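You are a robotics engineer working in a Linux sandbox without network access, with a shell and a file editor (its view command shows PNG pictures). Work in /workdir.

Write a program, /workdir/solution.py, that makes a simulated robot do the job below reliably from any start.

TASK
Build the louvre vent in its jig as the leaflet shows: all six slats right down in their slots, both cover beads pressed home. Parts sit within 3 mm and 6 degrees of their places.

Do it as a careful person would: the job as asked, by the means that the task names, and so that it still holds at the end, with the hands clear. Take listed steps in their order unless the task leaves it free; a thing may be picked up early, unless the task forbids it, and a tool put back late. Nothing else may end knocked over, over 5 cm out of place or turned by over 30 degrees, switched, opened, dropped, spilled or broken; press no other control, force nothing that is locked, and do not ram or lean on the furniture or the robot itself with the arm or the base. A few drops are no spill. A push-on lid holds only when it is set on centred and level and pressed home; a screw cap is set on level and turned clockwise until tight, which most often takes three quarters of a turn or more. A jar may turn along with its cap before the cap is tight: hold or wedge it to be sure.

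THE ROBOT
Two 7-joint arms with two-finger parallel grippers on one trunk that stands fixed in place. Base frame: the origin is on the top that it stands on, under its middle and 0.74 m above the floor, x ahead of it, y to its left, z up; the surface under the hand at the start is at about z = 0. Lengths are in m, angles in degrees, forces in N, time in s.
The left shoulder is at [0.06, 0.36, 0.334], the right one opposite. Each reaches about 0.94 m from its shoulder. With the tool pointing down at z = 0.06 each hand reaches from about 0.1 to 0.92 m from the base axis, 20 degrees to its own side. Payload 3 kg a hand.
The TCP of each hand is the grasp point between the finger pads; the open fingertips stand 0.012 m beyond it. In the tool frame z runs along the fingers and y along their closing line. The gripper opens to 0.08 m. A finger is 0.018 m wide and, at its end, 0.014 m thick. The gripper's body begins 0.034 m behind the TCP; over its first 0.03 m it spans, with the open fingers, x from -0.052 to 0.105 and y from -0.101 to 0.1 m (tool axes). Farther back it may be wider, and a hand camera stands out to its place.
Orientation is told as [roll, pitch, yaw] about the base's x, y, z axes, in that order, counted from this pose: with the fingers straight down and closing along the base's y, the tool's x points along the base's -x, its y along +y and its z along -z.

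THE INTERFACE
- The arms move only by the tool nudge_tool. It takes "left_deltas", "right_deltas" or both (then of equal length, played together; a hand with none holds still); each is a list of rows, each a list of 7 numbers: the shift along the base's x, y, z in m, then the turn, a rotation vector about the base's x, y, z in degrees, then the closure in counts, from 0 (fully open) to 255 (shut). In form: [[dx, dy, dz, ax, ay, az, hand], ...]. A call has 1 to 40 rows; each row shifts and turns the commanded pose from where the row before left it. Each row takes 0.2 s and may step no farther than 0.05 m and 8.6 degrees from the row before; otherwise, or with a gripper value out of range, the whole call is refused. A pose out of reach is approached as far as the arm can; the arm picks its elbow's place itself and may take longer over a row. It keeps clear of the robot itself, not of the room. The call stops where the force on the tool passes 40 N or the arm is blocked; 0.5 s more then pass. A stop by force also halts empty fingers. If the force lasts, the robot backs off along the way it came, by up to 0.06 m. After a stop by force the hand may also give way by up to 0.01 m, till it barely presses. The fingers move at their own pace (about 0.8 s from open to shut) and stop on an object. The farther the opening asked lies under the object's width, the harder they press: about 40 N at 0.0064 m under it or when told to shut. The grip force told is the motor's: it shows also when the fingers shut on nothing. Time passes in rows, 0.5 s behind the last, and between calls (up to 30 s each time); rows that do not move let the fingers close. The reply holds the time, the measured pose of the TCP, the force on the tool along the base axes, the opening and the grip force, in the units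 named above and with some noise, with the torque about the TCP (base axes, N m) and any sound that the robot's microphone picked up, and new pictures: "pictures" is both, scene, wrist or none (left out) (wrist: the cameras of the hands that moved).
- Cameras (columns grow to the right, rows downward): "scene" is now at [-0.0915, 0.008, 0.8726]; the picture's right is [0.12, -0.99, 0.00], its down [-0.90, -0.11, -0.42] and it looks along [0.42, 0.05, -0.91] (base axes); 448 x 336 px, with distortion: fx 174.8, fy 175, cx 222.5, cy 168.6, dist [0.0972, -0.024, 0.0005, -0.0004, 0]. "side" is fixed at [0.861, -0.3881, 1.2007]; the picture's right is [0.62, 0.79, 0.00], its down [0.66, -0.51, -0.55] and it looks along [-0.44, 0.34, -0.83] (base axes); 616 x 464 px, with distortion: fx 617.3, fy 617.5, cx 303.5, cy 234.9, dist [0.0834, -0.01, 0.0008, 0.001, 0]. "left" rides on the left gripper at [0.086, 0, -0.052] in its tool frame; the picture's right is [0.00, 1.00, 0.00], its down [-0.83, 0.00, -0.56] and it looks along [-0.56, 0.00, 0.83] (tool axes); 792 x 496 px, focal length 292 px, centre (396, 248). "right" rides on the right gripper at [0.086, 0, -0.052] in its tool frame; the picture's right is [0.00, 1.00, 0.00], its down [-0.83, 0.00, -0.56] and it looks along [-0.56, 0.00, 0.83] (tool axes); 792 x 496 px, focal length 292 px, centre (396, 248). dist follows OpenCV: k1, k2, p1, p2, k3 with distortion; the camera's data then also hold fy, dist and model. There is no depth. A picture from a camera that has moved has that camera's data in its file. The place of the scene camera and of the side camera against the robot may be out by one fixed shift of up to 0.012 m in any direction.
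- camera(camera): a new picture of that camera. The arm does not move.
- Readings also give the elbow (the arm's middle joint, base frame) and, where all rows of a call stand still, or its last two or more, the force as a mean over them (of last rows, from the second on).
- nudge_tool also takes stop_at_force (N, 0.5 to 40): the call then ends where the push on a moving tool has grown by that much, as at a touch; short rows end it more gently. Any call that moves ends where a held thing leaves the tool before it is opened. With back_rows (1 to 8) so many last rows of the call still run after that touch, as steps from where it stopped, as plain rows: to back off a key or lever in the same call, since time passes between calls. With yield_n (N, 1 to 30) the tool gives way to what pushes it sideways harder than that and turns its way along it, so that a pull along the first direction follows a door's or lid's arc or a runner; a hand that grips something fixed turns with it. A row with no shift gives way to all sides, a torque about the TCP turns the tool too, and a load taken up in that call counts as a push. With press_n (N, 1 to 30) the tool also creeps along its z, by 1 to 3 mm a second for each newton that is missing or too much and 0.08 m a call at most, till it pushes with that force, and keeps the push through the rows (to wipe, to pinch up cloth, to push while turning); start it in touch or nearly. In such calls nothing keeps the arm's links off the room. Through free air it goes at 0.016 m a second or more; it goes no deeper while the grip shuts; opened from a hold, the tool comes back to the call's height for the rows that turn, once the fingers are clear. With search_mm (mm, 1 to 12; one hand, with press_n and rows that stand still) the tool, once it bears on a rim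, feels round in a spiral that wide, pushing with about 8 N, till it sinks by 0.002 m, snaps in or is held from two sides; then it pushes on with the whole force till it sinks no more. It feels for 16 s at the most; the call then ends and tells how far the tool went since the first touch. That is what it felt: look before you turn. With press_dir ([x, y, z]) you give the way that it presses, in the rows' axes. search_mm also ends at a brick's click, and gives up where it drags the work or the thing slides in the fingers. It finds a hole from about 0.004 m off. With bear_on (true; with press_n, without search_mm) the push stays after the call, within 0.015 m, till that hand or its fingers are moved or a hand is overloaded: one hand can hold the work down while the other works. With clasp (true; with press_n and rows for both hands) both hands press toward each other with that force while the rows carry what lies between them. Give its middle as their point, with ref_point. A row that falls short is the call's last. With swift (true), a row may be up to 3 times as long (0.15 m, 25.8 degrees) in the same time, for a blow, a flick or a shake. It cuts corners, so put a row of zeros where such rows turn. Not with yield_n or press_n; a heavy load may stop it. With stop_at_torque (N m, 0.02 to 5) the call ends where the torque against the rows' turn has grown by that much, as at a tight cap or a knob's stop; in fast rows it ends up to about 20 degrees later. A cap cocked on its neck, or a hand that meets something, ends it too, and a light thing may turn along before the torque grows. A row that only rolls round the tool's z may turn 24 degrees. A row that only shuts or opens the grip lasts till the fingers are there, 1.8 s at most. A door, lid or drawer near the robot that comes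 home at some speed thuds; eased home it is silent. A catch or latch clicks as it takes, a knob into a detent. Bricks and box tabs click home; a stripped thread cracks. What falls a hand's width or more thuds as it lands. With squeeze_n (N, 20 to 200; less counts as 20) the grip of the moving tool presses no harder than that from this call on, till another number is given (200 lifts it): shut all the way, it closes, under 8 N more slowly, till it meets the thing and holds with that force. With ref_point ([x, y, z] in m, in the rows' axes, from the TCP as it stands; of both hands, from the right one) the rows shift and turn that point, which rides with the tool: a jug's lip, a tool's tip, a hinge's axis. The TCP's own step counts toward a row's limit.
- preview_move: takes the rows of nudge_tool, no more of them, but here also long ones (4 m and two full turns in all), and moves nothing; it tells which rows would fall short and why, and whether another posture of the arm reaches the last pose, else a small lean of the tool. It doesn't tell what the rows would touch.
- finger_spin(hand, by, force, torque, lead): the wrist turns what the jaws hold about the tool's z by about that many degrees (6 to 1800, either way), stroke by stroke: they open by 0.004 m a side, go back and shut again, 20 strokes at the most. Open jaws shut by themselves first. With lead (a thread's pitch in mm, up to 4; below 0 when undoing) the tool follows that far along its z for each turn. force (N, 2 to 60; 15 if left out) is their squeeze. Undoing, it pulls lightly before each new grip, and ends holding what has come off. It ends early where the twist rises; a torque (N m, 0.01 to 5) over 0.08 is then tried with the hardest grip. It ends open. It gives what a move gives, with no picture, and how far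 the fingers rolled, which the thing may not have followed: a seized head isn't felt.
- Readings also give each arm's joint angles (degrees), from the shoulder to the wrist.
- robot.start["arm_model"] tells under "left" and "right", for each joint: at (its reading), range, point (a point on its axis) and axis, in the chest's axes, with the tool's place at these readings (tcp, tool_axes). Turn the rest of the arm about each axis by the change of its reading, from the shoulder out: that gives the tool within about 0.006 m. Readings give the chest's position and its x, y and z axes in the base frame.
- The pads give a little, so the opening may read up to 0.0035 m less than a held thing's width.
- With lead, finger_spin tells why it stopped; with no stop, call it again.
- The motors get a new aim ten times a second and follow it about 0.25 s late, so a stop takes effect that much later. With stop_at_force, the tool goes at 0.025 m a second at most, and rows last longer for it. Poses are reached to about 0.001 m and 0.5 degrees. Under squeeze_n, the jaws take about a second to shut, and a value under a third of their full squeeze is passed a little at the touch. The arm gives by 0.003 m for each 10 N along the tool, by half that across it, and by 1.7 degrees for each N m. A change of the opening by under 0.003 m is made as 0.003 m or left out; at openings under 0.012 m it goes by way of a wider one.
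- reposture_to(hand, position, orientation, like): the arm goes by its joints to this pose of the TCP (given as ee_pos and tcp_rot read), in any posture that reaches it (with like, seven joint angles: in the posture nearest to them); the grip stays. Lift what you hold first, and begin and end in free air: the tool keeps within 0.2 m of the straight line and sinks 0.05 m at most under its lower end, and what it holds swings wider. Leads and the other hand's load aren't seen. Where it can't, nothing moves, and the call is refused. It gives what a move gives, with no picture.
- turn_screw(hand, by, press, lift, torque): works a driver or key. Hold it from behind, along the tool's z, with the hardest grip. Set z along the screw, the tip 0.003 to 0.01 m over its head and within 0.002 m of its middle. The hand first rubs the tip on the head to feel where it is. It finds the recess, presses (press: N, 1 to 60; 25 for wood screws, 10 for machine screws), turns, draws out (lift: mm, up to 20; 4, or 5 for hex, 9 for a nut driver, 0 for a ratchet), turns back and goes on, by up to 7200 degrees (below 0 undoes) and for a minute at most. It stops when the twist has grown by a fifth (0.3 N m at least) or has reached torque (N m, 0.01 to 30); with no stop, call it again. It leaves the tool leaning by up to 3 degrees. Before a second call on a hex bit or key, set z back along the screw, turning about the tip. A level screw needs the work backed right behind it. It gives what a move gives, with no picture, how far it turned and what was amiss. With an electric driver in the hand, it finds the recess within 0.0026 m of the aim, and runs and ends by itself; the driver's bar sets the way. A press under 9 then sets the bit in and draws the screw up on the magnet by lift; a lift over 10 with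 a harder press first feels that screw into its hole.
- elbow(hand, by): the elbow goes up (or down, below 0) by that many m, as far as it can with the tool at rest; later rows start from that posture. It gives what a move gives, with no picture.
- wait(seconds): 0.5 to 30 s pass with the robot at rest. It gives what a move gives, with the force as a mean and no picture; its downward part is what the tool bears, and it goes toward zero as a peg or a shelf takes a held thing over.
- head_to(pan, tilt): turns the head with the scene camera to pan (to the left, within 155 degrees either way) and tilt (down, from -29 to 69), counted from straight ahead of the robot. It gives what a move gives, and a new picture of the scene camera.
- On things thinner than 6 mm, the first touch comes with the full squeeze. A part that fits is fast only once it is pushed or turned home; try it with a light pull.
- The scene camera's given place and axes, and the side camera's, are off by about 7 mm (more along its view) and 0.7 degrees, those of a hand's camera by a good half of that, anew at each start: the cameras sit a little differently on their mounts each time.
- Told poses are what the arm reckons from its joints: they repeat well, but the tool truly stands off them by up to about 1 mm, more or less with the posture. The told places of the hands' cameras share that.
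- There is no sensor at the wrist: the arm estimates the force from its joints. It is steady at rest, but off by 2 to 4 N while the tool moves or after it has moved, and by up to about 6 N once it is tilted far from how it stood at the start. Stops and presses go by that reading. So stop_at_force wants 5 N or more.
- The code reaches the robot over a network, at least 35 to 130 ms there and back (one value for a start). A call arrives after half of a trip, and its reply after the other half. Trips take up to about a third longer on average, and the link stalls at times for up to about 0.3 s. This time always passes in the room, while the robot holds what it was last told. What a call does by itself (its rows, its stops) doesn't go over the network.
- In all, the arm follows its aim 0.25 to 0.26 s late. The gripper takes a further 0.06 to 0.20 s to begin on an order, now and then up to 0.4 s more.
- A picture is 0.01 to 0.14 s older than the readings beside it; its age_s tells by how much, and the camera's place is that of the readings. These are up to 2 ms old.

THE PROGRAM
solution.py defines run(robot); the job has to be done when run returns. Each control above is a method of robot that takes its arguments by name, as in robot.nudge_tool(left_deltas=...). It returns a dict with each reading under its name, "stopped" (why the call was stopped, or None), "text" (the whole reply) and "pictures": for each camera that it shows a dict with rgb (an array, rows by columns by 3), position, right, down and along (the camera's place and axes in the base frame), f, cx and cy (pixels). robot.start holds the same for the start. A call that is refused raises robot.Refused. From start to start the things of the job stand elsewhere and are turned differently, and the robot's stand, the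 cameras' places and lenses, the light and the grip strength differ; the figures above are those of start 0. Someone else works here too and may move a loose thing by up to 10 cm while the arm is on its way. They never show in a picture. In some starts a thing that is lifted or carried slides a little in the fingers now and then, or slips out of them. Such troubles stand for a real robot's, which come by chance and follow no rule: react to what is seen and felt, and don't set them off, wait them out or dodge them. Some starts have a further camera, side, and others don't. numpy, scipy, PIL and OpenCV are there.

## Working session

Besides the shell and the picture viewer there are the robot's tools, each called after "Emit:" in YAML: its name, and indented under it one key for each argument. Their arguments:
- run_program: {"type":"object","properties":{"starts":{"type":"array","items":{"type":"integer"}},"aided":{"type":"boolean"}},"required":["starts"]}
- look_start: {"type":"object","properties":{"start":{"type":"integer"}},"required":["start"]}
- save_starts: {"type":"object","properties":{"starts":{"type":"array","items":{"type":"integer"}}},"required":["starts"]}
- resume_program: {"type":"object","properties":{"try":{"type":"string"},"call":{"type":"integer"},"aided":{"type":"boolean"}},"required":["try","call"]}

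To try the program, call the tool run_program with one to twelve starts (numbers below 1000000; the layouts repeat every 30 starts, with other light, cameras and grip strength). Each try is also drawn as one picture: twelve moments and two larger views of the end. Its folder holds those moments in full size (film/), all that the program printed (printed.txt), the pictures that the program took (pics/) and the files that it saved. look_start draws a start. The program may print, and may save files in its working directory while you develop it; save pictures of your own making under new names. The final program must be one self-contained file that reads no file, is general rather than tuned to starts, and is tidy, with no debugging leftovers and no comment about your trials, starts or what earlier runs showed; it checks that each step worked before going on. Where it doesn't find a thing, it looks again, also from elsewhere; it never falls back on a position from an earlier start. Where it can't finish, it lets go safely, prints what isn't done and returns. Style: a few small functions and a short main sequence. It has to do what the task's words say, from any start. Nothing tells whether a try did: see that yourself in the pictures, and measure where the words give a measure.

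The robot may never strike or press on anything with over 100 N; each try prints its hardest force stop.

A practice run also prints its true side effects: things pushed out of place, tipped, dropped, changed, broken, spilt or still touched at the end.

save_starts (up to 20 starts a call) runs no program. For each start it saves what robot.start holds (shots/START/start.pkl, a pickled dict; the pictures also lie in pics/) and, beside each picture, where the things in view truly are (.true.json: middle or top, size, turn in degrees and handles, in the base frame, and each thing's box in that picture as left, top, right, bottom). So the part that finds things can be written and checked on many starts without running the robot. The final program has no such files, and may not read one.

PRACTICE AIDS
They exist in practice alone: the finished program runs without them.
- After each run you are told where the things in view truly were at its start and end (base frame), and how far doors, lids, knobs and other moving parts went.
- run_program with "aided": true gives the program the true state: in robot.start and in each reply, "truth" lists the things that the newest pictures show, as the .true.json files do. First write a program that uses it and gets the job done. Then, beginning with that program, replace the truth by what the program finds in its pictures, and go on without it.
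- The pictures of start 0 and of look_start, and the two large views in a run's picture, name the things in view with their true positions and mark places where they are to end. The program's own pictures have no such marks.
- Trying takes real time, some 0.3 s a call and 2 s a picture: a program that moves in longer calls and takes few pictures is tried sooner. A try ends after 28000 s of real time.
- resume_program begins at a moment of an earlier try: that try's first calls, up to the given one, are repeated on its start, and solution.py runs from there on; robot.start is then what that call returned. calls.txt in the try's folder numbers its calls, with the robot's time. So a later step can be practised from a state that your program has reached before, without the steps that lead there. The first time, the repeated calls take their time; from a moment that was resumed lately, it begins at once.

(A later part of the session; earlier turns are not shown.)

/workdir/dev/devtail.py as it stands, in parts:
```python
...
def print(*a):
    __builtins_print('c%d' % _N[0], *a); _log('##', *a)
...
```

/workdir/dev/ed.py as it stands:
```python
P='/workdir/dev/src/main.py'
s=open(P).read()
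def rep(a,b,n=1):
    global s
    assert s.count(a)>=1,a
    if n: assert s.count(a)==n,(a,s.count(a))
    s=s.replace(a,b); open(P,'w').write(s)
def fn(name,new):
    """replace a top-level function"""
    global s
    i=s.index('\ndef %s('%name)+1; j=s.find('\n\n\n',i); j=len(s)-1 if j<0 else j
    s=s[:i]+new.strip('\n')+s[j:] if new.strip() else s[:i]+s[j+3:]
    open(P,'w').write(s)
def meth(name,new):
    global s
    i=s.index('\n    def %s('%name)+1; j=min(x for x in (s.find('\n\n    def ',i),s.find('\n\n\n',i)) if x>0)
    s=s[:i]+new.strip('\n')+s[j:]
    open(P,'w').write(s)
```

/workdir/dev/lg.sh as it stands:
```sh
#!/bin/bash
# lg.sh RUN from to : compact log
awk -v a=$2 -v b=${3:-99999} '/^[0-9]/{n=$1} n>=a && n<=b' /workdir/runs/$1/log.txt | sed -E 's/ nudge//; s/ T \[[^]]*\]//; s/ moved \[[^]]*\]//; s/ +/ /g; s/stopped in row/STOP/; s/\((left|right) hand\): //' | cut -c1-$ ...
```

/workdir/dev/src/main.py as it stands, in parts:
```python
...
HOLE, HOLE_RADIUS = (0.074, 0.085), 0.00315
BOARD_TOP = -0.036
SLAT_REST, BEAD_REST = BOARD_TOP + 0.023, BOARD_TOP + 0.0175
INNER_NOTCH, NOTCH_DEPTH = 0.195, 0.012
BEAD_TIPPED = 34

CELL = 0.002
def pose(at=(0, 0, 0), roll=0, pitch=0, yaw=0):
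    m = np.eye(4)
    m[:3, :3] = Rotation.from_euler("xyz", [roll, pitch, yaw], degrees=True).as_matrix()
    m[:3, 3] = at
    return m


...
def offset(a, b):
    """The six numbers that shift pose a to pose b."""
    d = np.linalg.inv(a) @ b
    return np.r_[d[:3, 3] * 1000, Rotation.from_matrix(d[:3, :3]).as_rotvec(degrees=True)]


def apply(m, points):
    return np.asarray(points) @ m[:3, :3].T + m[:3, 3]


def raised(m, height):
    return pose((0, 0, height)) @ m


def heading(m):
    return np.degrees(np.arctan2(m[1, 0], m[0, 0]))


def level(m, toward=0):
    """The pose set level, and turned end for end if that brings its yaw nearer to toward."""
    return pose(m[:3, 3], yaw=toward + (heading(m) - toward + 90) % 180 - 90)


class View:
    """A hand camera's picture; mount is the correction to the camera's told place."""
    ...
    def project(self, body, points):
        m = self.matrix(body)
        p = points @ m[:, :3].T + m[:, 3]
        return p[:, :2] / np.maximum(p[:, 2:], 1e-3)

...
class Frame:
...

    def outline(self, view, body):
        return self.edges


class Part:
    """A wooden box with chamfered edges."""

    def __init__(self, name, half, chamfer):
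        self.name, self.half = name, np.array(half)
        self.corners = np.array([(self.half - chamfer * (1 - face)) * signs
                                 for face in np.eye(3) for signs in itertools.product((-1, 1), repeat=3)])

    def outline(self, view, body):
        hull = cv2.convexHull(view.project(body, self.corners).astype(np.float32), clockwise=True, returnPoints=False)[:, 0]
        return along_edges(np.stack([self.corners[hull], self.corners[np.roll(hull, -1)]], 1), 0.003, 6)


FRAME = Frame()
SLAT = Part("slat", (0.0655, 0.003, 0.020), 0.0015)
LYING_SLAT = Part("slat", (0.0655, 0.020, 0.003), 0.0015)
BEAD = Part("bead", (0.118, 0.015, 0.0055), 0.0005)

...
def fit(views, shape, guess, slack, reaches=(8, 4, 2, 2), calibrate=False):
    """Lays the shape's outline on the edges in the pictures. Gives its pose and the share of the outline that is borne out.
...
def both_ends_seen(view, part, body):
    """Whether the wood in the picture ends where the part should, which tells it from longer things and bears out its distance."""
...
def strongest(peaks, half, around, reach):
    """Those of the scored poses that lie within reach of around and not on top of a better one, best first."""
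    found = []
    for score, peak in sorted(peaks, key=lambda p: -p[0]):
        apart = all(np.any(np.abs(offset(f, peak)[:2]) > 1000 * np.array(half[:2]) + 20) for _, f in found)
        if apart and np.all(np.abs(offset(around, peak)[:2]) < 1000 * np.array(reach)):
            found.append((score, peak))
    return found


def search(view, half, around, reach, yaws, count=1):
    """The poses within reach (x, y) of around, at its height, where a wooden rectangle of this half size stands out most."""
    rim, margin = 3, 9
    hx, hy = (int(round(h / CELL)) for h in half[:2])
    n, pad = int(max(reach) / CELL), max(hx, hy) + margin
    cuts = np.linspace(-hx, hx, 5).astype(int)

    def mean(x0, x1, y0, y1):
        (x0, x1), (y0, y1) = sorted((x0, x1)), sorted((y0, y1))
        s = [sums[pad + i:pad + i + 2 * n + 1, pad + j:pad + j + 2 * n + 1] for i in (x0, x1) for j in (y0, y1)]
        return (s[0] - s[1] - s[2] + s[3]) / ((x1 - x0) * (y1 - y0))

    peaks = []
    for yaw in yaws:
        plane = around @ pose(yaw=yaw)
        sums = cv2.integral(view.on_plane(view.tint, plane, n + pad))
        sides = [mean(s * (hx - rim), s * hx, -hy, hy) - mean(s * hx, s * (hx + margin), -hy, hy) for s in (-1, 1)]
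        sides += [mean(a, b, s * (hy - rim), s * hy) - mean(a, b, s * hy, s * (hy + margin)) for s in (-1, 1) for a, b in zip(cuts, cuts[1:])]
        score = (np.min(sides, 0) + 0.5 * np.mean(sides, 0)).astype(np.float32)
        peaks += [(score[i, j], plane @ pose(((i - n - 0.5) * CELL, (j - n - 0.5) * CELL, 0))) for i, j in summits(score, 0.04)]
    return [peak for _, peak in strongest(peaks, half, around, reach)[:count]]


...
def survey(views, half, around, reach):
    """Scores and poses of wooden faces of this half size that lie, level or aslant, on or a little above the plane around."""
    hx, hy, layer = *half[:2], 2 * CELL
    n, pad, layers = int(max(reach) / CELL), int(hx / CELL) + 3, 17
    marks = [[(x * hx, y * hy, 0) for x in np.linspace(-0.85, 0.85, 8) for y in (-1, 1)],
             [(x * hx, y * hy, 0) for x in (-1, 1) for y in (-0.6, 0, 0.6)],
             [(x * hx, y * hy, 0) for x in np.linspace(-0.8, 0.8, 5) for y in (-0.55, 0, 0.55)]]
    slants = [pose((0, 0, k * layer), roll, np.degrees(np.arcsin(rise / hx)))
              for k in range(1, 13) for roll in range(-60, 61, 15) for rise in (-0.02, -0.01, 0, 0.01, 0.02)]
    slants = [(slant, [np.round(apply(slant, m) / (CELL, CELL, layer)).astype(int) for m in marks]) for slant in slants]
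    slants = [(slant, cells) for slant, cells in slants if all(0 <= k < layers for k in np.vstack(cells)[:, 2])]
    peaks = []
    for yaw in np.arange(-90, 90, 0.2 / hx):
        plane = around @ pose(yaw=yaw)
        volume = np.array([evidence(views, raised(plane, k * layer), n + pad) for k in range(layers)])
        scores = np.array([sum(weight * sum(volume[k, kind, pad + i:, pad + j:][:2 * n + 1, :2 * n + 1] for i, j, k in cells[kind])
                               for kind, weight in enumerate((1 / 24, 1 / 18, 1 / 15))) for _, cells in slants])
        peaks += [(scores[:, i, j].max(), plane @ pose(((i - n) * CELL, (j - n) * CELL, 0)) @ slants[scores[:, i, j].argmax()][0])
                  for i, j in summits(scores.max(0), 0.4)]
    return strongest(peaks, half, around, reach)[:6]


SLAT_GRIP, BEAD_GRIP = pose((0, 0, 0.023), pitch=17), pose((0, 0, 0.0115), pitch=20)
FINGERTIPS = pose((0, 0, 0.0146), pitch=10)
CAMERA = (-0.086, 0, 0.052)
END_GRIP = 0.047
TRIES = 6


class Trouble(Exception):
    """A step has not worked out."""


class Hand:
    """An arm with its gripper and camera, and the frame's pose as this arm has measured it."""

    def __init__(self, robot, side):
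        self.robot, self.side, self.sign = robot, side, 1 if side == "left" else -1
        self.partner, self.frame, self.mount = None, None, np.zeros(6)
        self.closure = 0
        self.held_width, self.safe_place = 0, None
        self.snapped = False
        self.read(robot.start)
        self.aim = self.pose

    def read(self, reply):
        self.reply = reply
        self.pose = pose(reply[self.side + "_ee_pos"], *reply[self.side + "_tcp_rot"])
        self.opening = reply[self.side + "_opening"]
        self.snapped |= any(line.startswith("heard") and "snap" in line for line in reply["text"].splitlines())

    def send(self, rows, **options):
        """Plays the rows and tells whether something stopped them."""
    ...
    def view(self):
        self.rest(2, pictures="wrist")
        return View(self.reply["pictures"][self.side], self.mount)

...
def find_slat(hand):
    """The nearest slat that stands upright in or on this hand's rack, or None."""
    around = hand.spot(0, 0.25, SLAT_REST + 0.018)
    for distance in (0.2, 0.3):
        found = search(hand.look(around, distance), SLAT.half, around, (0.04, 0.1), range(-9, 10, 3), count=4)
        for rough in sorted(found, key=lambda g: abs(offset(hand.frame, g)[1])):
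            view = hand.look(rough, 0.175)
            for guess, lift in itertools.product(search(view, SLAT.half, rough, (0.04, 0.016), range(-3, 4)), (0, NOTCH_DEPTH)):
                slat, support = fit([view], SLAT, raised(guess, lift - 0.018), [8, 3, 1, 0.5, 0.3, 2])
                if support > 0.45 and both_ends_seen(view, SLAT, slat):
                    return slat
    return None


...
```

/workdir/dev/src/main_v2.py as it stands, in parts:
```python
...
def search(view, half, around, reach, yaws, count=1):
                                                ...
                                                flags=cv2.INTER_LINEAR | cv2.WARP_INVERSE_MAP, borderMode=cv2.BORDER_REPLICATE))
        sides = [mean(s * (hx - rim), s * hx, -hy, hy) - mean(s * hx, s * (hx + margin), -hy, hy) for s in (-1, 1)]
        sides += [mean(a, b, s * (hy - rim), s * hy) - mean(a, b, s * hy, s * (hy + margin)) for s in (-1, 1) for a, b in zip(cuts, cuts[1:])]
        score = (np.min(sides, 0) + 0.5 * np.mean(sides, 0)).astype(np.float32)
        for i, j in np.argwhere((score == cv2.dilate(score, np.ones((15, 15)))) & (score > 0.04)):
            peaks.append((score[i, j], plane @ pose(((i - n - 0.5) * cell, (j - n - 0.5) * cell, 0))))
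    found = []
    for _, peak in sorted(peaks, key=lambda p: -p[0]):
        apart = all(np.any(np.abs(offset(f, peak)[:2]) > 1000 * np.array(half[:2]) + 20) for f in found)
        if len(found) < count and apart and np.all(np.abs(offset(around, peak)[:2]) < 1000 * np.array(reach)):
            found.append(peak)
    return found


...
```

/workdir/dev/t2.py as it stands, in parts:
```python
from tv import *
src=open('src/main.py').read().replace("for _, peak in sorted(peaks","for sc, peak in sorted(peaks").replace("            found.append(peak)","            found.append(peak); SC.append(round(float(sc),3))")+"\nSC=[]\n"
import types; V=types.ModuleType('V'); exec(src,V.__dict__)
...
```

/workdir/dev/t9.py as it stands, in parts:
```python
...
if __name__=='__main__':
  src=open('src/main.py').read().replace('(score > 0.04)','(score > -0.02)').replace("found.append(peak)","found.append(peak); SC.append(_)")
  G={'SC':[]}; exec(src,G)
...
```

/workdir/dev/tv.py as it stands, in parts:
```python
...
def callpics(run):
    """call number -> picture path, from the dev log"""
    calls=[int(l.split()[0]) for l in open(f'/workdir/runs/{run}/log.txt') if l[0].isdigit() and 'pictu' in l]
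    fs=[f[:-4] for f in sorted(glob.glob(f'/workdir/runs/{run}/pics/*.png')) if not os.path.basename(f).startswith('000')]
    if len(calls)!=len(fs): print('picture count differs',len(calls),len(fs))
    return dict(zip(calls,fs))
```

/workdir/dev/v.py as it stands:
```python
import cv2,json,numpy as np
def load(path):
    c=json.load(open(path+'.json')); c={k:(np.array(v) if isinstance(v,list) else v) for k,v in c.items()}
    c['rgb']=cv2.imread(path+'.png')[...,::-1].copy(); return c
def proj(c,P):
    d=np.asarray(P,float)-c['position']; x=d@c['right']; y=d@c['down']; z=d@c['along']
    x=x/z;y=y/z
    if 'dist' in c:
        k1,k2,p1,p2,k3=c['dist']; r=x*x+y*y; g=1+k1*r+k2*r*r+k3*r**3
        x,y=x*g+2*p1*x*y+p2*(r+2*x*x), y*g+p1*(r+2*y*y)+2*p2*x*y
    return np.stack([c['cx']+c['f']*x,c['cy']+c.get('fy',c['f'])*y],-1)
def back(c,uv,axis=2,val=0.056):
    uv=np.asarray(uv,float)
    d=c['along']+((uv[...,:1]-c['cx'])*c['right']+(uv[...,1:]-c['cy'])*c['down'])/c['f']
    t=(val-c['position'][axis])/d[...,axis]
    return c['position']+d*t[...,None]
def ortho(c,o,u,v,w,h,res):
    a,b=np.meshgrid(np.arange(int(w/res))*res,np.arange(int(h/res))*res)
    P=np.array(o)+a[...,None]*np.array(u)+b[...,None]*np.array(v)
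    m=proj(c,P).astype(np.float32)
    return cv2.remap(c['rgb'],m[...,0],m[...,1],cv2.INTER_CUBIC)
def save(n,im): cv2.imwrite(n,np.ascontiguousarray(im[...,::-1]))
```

View /workdir/dev/t.png

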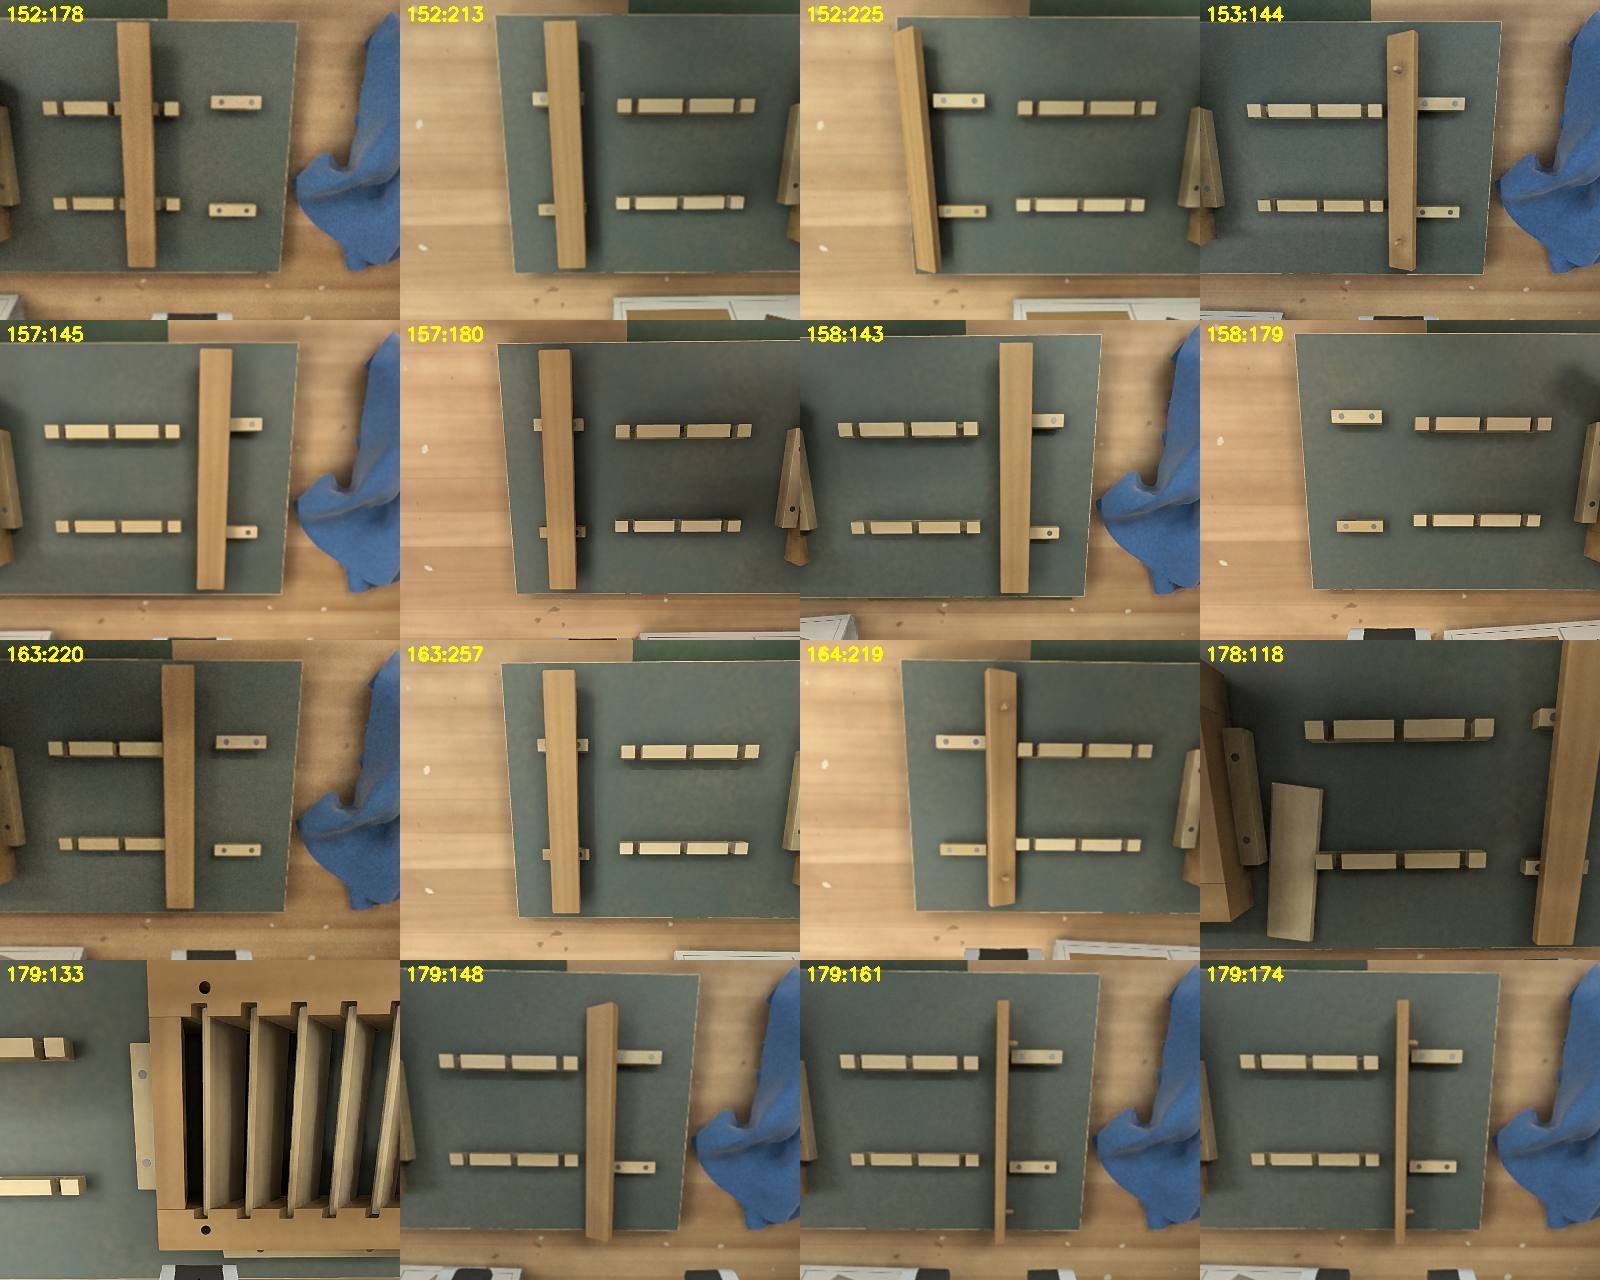

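```bash
cd /workdir; W=230 dev/lg.sh 026_start163 264 278 | grep -v 'survey'; echo; dev/lg.sh 026_start178 83 106 | grep -v 'survey\|search\|pictu'; echo; dev/lg.sh 026_start179 135 143 | grep -v 'survey'
```

```text
264 r t579 n7 g255 [ 360.8 -450.9 112.8] [0.1, 20.1, 0.2] F [1.0, -1.1, -1.8] op29.3 [-12 -3 -3 158 -8 44 -9] 
265 r t581 n7 g255 [ 360.1 -199.8 126.7] [0.1, 20.1, 0.2] F [2.4, -2.4, -0.8] op29.3 [ 9 -2 16 154 12 46 15] 
266 r t585 n14 g255 pictu [286. -80.9 100. ] [-0.1, 23.2, 89.6] F [2.2, 0.1, -1.2] op29.3 [ 24 7 30 150 -23 46 -15] 
 fit frame [266] sup 0.24 at [361.9 -80. 55.3] [-0. 0.1 0.1] ERR [ 1.9 -1.1 -0.7] true yaw -90.0 tilt 0 
 fit bead [266] sup 0.88 at [286.6 -81.6 88.2] [-0.1 2.9 89.7] ERR [ 0.6 0.2 -2.3] true yaw 90.0 tilt 3 
267 r t586 n1 g255 [286.2 -80.2 85.5] [0.2, 20.4, 90.1] F [0.5, -1.4, 0.3] op29.3 [ 24 9 30 151 -25 41 -15] 
268 r t588 n11 g255 stop_ [286.1 -80.3 80.1] [0.2, 20.4, 90.1] F [1.4, -0.3, -1.5] op29.3 [ 21 10 32 151 -27 41 -13] STOP 9 TOUCH
269 r t605 n5 g255 press,press,searc [285.8 -78.5 71.4] [0.1, 20.9, 88.6] F [0.5, -3.8, 2.7] op29.3 [ 22 12 31 150 -29 41 -10] STOP 5 it sank and bears again, or is held from two sides; the commanded pose is now t the right tool w
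270 r t606 n2 g255 pictu [285.8 -78.5 71.4] [0.0, 20.9, 88.6] F [0.6, -1.6, 0.8] op29.3 [ 22 12 31 150 -29 41 -10] 
 fit bead [270] sup 1.00 at [286.3 -78.7 60.5] [ 0. 0.1 89.2] ERR [ 0.3 0.3 -2. ] true yaw 89.0 tilt 0 
271 r t607 n1 g113 [285.8 -78.5 71.3] [0.0, 20.9, 88.6] F [0.6, -0.5, -1.3] op44.4 [ 22 12 31 150 -29 41 -10] 
272 r t609 n4 g113 [285.2 -78.9 105.6] [0.0, 20.8, 88.6] F [2.5, 0.0, -1.7] op44.4 [ 20 5 34 151 -21 44 -17] 
273 r t610 n1 g255 [285.2 -78.6 106. ] [0.0, 20.8, 88.6] F [1.7, 0.5, -2.3] op0.0 [ 20 5 34 151 -20 44 -17] 
274 r t611 n2 g255 [286.7 -80.7 94.1] [0.0, 10.3, 89.9] F [0.8, -0.7, 0.0] op0.0 [ 18 3 33 158 -17 29 -23] 
275 r t616 n29 g255 stop_ [287.1 -80.4 80.5] [-0.1, 9.8, 89.9] F [1.3, -0.8, -0.3] op0.0 [ 18 6 31 157 -22 26 -20] STOP 20 the force on the tool passed its limit at 75 N (the readings are from after th heard: snap
276 r t617 n4 g255 [286.6 -80.5 115.1] [-0.1, 9.8, 89.9] F [0.2, -1.3, -1.9] op0.0 [ 18 -2 34 158 -10 31 -29] 
277 r t619 n4 g255 [286.2 -80.3 269.6] [-0.2, 9.7, 89.9] F [2.3, -1.2, -1.5] op0.0 [ 25 -27 28 152 7 60 -44] 
278 r t622 n12 g255 [ 420.1 -441.2 340.1] [0.1, 16.9, 0.1] F [1.6, 1.1, -1.5] op0.0 [-15 -21 3 137 -2 80 -11] 

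 fit slat [82, 83, 84] sup 0.91 at [327.8 87.8 32.4] [-32.6 0.4 -30.9] ERR [-0.2 -1.2 0.4] true yaw -121.0 tilt 59 
85 l t197 n1 g255 [370.9 60. 210.6] [0.2, 21.0, 0.2] F [3.6, 1.5, 3.9] op0.0 [ 24 0 16 137 15 61 30] 
86 l t200 n5 g255 [359. 72.1 79.2] [0.0, 10.1, -31.1] F [3.3, -1.3, 1.9] op0.0 [ 26 13 16 146 -3 31 14] 
87 l t203 n23 g255 stop_ [359.3 72. 55.7] [0.0, 10.1, -31.1] F [2.3, 0.6, 1.4] op0.0 [ 27 17 15 146 -5 28 15] STOP 14 TOUCH
88 l t207 n14 g255 press,press [401. 71.4 42. ] [0.0, 10.1, -31.1] F [1.9, 0.2, 3.1] op0.0 [ 26 22 12 139 -7 29 14] 
89 l t209 n7 g255 [401.6 71.7 102.3] [0.0, 10.0, -31.1] F [1.9, -0.6, 1.8] op0.0 [ 24 13 15 141 -3 37 11] 
 fit slat [90, 91, 92] sup 0.94 at [334.9 80.9 22.6] [ 2.8 0.6 -15.9] ERR [-0.1 -1.1 -0.4] true yaw 117.0 tilt 90 
93 l t236 n1 g255 [425.4 88.1 210.4] [-0.1, 21.0, 0.0] F [1.5, 1.5, 2.8] op0.0 [ 19 4 13 131 12 64 26] 
94 l t238 n4 g255 [368.3 70.7 70.3] [0.2, 10.0, -15.9] F [2.7, 0.5, 1.4] op0.0 [ 26 15 16 145 0 29 25] 
95 l t242 n18 g255 stop_ [369.1 70.9 39.8] [0.1, 9.9, -15.8] F [3.8, 1.1, 4.4] op0.0 [ 26 20 14 144 -2 25 26] STOP 18 TOUCH
96 l t245 n12 g255 press,press [403. 70.9 39.7] [0.1, 9.9, -15.8] F [-1.9, 0.4, 8.2] op0.0 [ 25 23 13 140 -3 28 24] 
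97 l t247 n7 g255 [403. 71.2 97.4] [0.2, 9.9, -15.8] F [1.3, 0.0, 2.2] op0.0 [ 24 13 15 141 0 35 22] 
98 l t248 n1 g255 [404.3 70.9 99.9] [0.2, 9.9, -15.8] F [1.9, 0.9, 2.1] op0.0 [ 24 13 15 141 0 36 22] 
 fit slat [99, 100, 101] sup 0.89 at [364.3 75.3 23.5] [-4.3 -0. -8.2] ERR [ 0.3 -0.7 0.5] true yaw 139.0 tilt 90 
102 l t277 n6 g63 [411.2 68.4 73.6] [0.0, 10.2, -8.2] F [1.3, 0.5, 2.1] op60.0 [ 24 18 14 139 1 32 28] 
103 l t279 n11 g63 stop_ [411.2 68.1 67.3] [-0.1, 10.2, -8.3] F [1.3, 1.0, 1.7] op60.0 [ 24 19 14 139 1 31 28] STOP 4 TOUCH
104 l t280 n1 g15 [411.4 68.1 67.5] [-0.1, 10.2, -8.2] F [2.5, 1.6, 1.8] op75.0 [ 24 19 14 139 1 31 28] 
105 l t281 n5 g15 [410.5 69.3 106.5] [0.0, 10.2, -8.2] F [2.8, -0.9, 1.4] op75.0 [ 23 13 15 140 3 37 27] 
106 l t282 n1 g15 [411.3 67.9 108.1] [0.0, 10.2, -8.2] F [2.1, -0.1, 2.8] op75.0 [ 23 13 15 140 3 37 27] 
## recover_slat: the fingers did not close on the part

135 r t262 n11 g255 [ 419.5 -439.9 340.2] [0.1, 17.3, 0.2] F [-2.8, 1.7, -0.5] op0.0 [ -5 -21 -6 137 -5 81 -8] 
136 l t263 n5 g255 pictu [422.3 399.9 262.1] [0.1, 20.8, 0.0] F [-1.6, 0.7, -0.2] op0.0 [-22 -15 17 142 2 72 -8] 
 search 136 [[360.0, 439.0]]
137 l t265 n6 g255 pictu [421.2 538.8 241.8] [0.1, 20.8, 0.0] F [2.1, -0.8, -1.2] op0.0 [-30 -7 7 138 -8 68 -19] 
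138 l t267 n7 g255 pictu [421.2 339.4 242.7] [0.1, 20.8, 0.0] F [-1.3, 0.6, -0.7] op0.0 [-20 -14 22 144 6 70 -2] 
139 l t269 n5 g255 pictu [421.5 439.7 242.4] [-0.1, 21.3, -0.2] F [0.4, -2.6, 1.2] op0.0 [-26 -12 15 143 -1 69 -11] 
 fit bead [137, 138, 139] sup 0.91 at [360.3 440.2 37.1] [-0.3 -0.2 0. ] ERR [ 0.3 0.2 -0.4] true yaw 0.0 tilt 0 
 fit bead [137, 138, 139] sup 0.68 at [361.4 439.7 36.5] [-29.5 0.1 -0.1] ERR [ 1.4 -2.5 -0.4] true yaw 0.0 tilt 0 
 fit bead [137, 138, 139] sup 0.62 at [361.8 440. 37.8] [33.4 -0.2 0. ] ERR [1.8 2.5 1.1] true yaw 0.0 tilt 0 
140 l t271 n7 g95 [360.7 439.8 89. ] [-0.2, 20.2, -0.2] F [-0.3, 0.0, -0.7] op50.0 [-27 2 13 159 -8 40 -7] 
141 l t274 n11 g95 stop_ [360.9 440.4 57.5] [-0.3, 20.2, -0.3] F [0.3, 0.6, 0.3] op50.0 [-27 8 12 158 -12 34 -4] STOP 11 TOUCH
142 l t275 n1 g47 [360.9 440.3 57.4] [-0.2, 20.2, -0.2] F [0.0, 0.7, -0.3] op64.8 [-27 8 12 158 -12 34 -4] 
143 l t276 n5 g47 [360. 440.4 97.2] [-0.2, 20.1, -0.3] F [0.9, -0.5, -1.2] op64.8 [-26 0 13 159 -7 41 -8] 
## place_bead: the fingers did not close on the part
```

```bash
cd /workdir/dev; cp src/main.py src/main_v3.py; python3 - <<'EOF'
import ed
ed.rep('''SLAT_REST, BEAD_REST = BOARD_TOP + 0.023, BOARD_TOP + 0.0175
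INNER_NOTCH, NOTCH_DEPTH = 0.195, 0.012
BEAD_TIPPED = 34
''','''RACK_TOP, NOTCH_DEPTH, INNER_NOTCH = BOARD_TOP + 0.015, 0.012, 0.195
''')
ed.rep('''    """A wooden box with chamfered edges."""

    def __init__(self, name, half, chamfer):
        self.name, self.half = name, np.array(half)
''','''    """A wooden box with chamfered edges; rest is the height of its middle in the rack."""

    def __init__(self, name, half, chamfer, rest):
        self.name, self.half, self.rest = name, np.array(half), rest
''')
ed.rep('''    def outline(self, view, body):
        hull =''','''    def rolled(self, quarters):
        """Its half sizes after so many quarter turns about its length."""
        return self.half[[0, 2, 1]] if quarters % 2 else self.half

    def outline(self, view, body):
        hull =''')
ed.rep('''SLAT = Part("slat", (0.0655, 0.003, 0.020), 0.0015)
LYING_SLAT = Part("slat", (0.0655, 0.020, 0.003), 0.0015)
BEAD = Part("bead", (0.118, 0.015, 0.0055), 0.0005)''','''SLAT = Part("slat", (0.0655, 0.003, 0.020), 0.0015, RACK_TOP - NOTCH_DEPTH + 0.020)
BEAD = Part("bead", (0.118, 0.015, 0.0055), 0.0005, RACK_TOP + 0.0055)''')
ed.rep("SLAT_REST + 0.018","SLAT.rest + 0.018")
ed.rep('''    """Scores and poses of wooden faces of this half size that lie, level or aslant, on or a little above the plane around."""''','''    """The poses of wooden faces of this half size that lie, level or aslant, on or a little above the plane around."""''')
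ed.rep("return [peak for _, peak in strongest(peaks, half, around, reach)[:count]]","return strongest(peaks, half, around, reach)[:count]")
ed.rep("+ 20) for _, f in found)","+ 20) for f in found)")
ed.rep("    for score, peak in sorted(peaks","    for _, peak in sorted(peaks")
ed.rep("found.append((score, peak))","found.append(peak)")
ed.rep('''    return strongest(peaks, half, around, reach)[:6]
''','''    return strongest(peaks, half, around, reach)[:6]


def guesses(views, part, around):
    """Where a loose part may be: first what stands out from the board, flat or on edge, then what the views agree on."""
    reach, flat = (0.1, 0.13), int(part.half[2] > part.half[1])
    for quarters, top in ((flat, 0.023), (1 - flat, 2 * max(part.half[1:]) + 0.005)):
        half = part.rolled(quarters)
        for face in search(views[-1], half, raised(around, top), reach, np.arange(-90, 90, 0.2 / half[0]), count=2):
            yield face @ pose((0, 0, -half[2]), roll=90 * quarters)
    for face in survey(views, part.rolled(flat), around, reach):
        yield face @ pose((0, 0, -min(part.half)), roll=90 * flat)


def pick_out(views, part, around, taken):
    """The pose of a loose part near around and away from the taken points, or None."""
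    best, best_support = None, 0.5
    for guess in guesses(views, part, around):
        body, support = fit(views, part, guess, [6, 7, 7, 8, 4, 4])
        whole = sum(both_ends_seen(view, part, body) for view in views) >= 2
        if whole and support > best_support and np.linalg.norm(taken - body[:3, 3], axis=1).min() > 0.008:
            best, best_support = body, support
        if best_support > 0.85:
            break
    return best


def dowel_contrast(views, bead):
    """How much stands out at the dowels' places on the bead's top side."""
    lines = np.array([[(end * HOLE[1] + x, 0, BEAD.half[2] + 0.005) for x in np.linspace(-0.008, 0.008, 17)] for end in (-1, 1)])
    profiles = [cv2.remap(view.shade, np.array([view.project(bead, line) for line in lines], np.float32), None, cv2.INTER_LINEAR) for view in views]
    return np.median(np.ptp(np.mean(profiles, 3), axis=2))
''')
EOF
cat > t14.py <<'EOF'
from tv import *
import pickle,re,main as V
from main import *
def beadsets(pat):
    for d in sorted(glob.glob('/workdir/runs/'+pat)):
        run=os.path.basename(d); cp=callpics(run); F=pickle.load(open(d+'/fits.pkl','rb')); seen=set(); last=None
        for f in F:
            if f['name']=='frame': fr=f['pose']
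            if f['name']=='bead' and len(f['calls'])==3 and tuple(f['calls']) not in seen:
                seen.add(tuple(f['calls'])); g=f['guess']
                if last is not None and np.linalg.norm(last[:2,3]-g[:2,3])<.003: continue
                last=g
                yield run,f['calls'],[V.View(load(cp[c]),f['mount']) for c in f['calls']],g,fr
if __name__=='__main__':
  for i,(run,calls,vs,g,fr) in enumerate(beadsets(sys.argv[1])):
    if len(sys.argv)>2 and i%2!=int(sys.argv[2]): continue
    t0=time.time(); around=pose((*g[:2,3],.02),yaw=heading(g))
    taken=V.apply(fr,[(s*.074,0,-.0055) for s in(-1,1)])
    b=V.pick_out(vs,BEAD,around,taken)
    if b is None: print(run[-3:],calls[0],'None',offset(level(fr),g).round(),'%.0fs'%(time.time()-t0)); continue
    if b[2,2]<0: b=b@pose(roll=180)
    print(run[-3:],calls[0],offset(level(fr),b)[:3].round(),V.Rotation.from_matrix(b[:3,:3]).as_euler('xyz',degrees=True).round(),'sup %.2f'%V.fit(vs,BEAD,b,[1]*6)[1],'dowel %.2f %.2f'%(V.dowel_contrast(vs,b),V.dowel_contrast(vs,b@pose(roll=180))),'%.0fs'%(time.time()-t0),flush=True)
EOF
(python3 t14.py '026_*' 0 > /tmp/a.txt 2>&1 &  python3 t14.py '026_*' 1 > /tmp/b.txt 2>&1; wait); cat /tmp/a.txt /tmp/b.txt | sort -n
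```

```text
Still running in the background as job /tmp/bash_jobs.1000/94b6e61190ec (pid 5990).
```

```bash
cd /workdir/dev; cat /tmp/a.txt /tmp/b.txt; ls /tmp/bash_jobs.1000/94b6e61190ec; wc src/*.py
```

```text
152 165 [ -0. 371. -19.] [-0. -0. -0.] sup 0.90 dowel 0.04 0.04 0s
152 200 [  -1. -372.  -19.] [-1.  0. -0.] sup 0.91 dowel 0.02 0.02 0s
152 228 None [-77.   2. -19.  -0.  -0. -90.] 62s
152 244 None [-79.   2. -19.  -0.  -0. -90.] 62s
152 257 None [-77.  -0. -19.  -0.  -0. -90.] 57s
152 270 None [-77.  -0. -19.  -0.  -0. -90.] 58s
153 145 [  3. 333. -24.] [31. -0.  0.] sup 0.94 dowel 0.26 0.05 59s
153 153 None [ 79.   2. -18.   0.   0. -90.] 60s
153 164 [  2. 333. -24.] [32. -0.  0.] sup 0.84 dowel 0.28 0.06 61s
153 172 None [ 79.   2. -18.   0.   0. -90.] 62s
153 183 [  3. 333. -24.] [32. -0.  0.] sup 0.87 dowel 0.30 0.05 64s
152 179 [ -2. 273. -16.] [ 2. -0. -0.] sup 0.92 dowel 0.05 0.04 0s
152 214 [  -1. -364.  -19.] [5. 0. 1.] sup 0.93 dowel 0.01 0.02 0s
152 231 None [ 79.   6. -19.  -0.  -0. -90.] 61s
152 254 None [ 79.   8. -19.  -0.  -0. -90.] 61s
152 267 None [ 79.   6. -19.  -0.  -0. -90.] 54s
153 131 [  1. 370. -19.] [-0. -0.  0.] sup 0.90 dowel 0.02 0.03 0s
pid
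stderr
stdout
waiter
   724   4561  34283 src/main.py
   492   2759  21535 src/main_s.py
   490   2757  21498 src/main_v1.py
   533   3102  24038 src/main_v2.py
   692   4309  32450 src/main_v3.py
   184   1231   8567 src/vis.py
  3115  18719 142371 total
```

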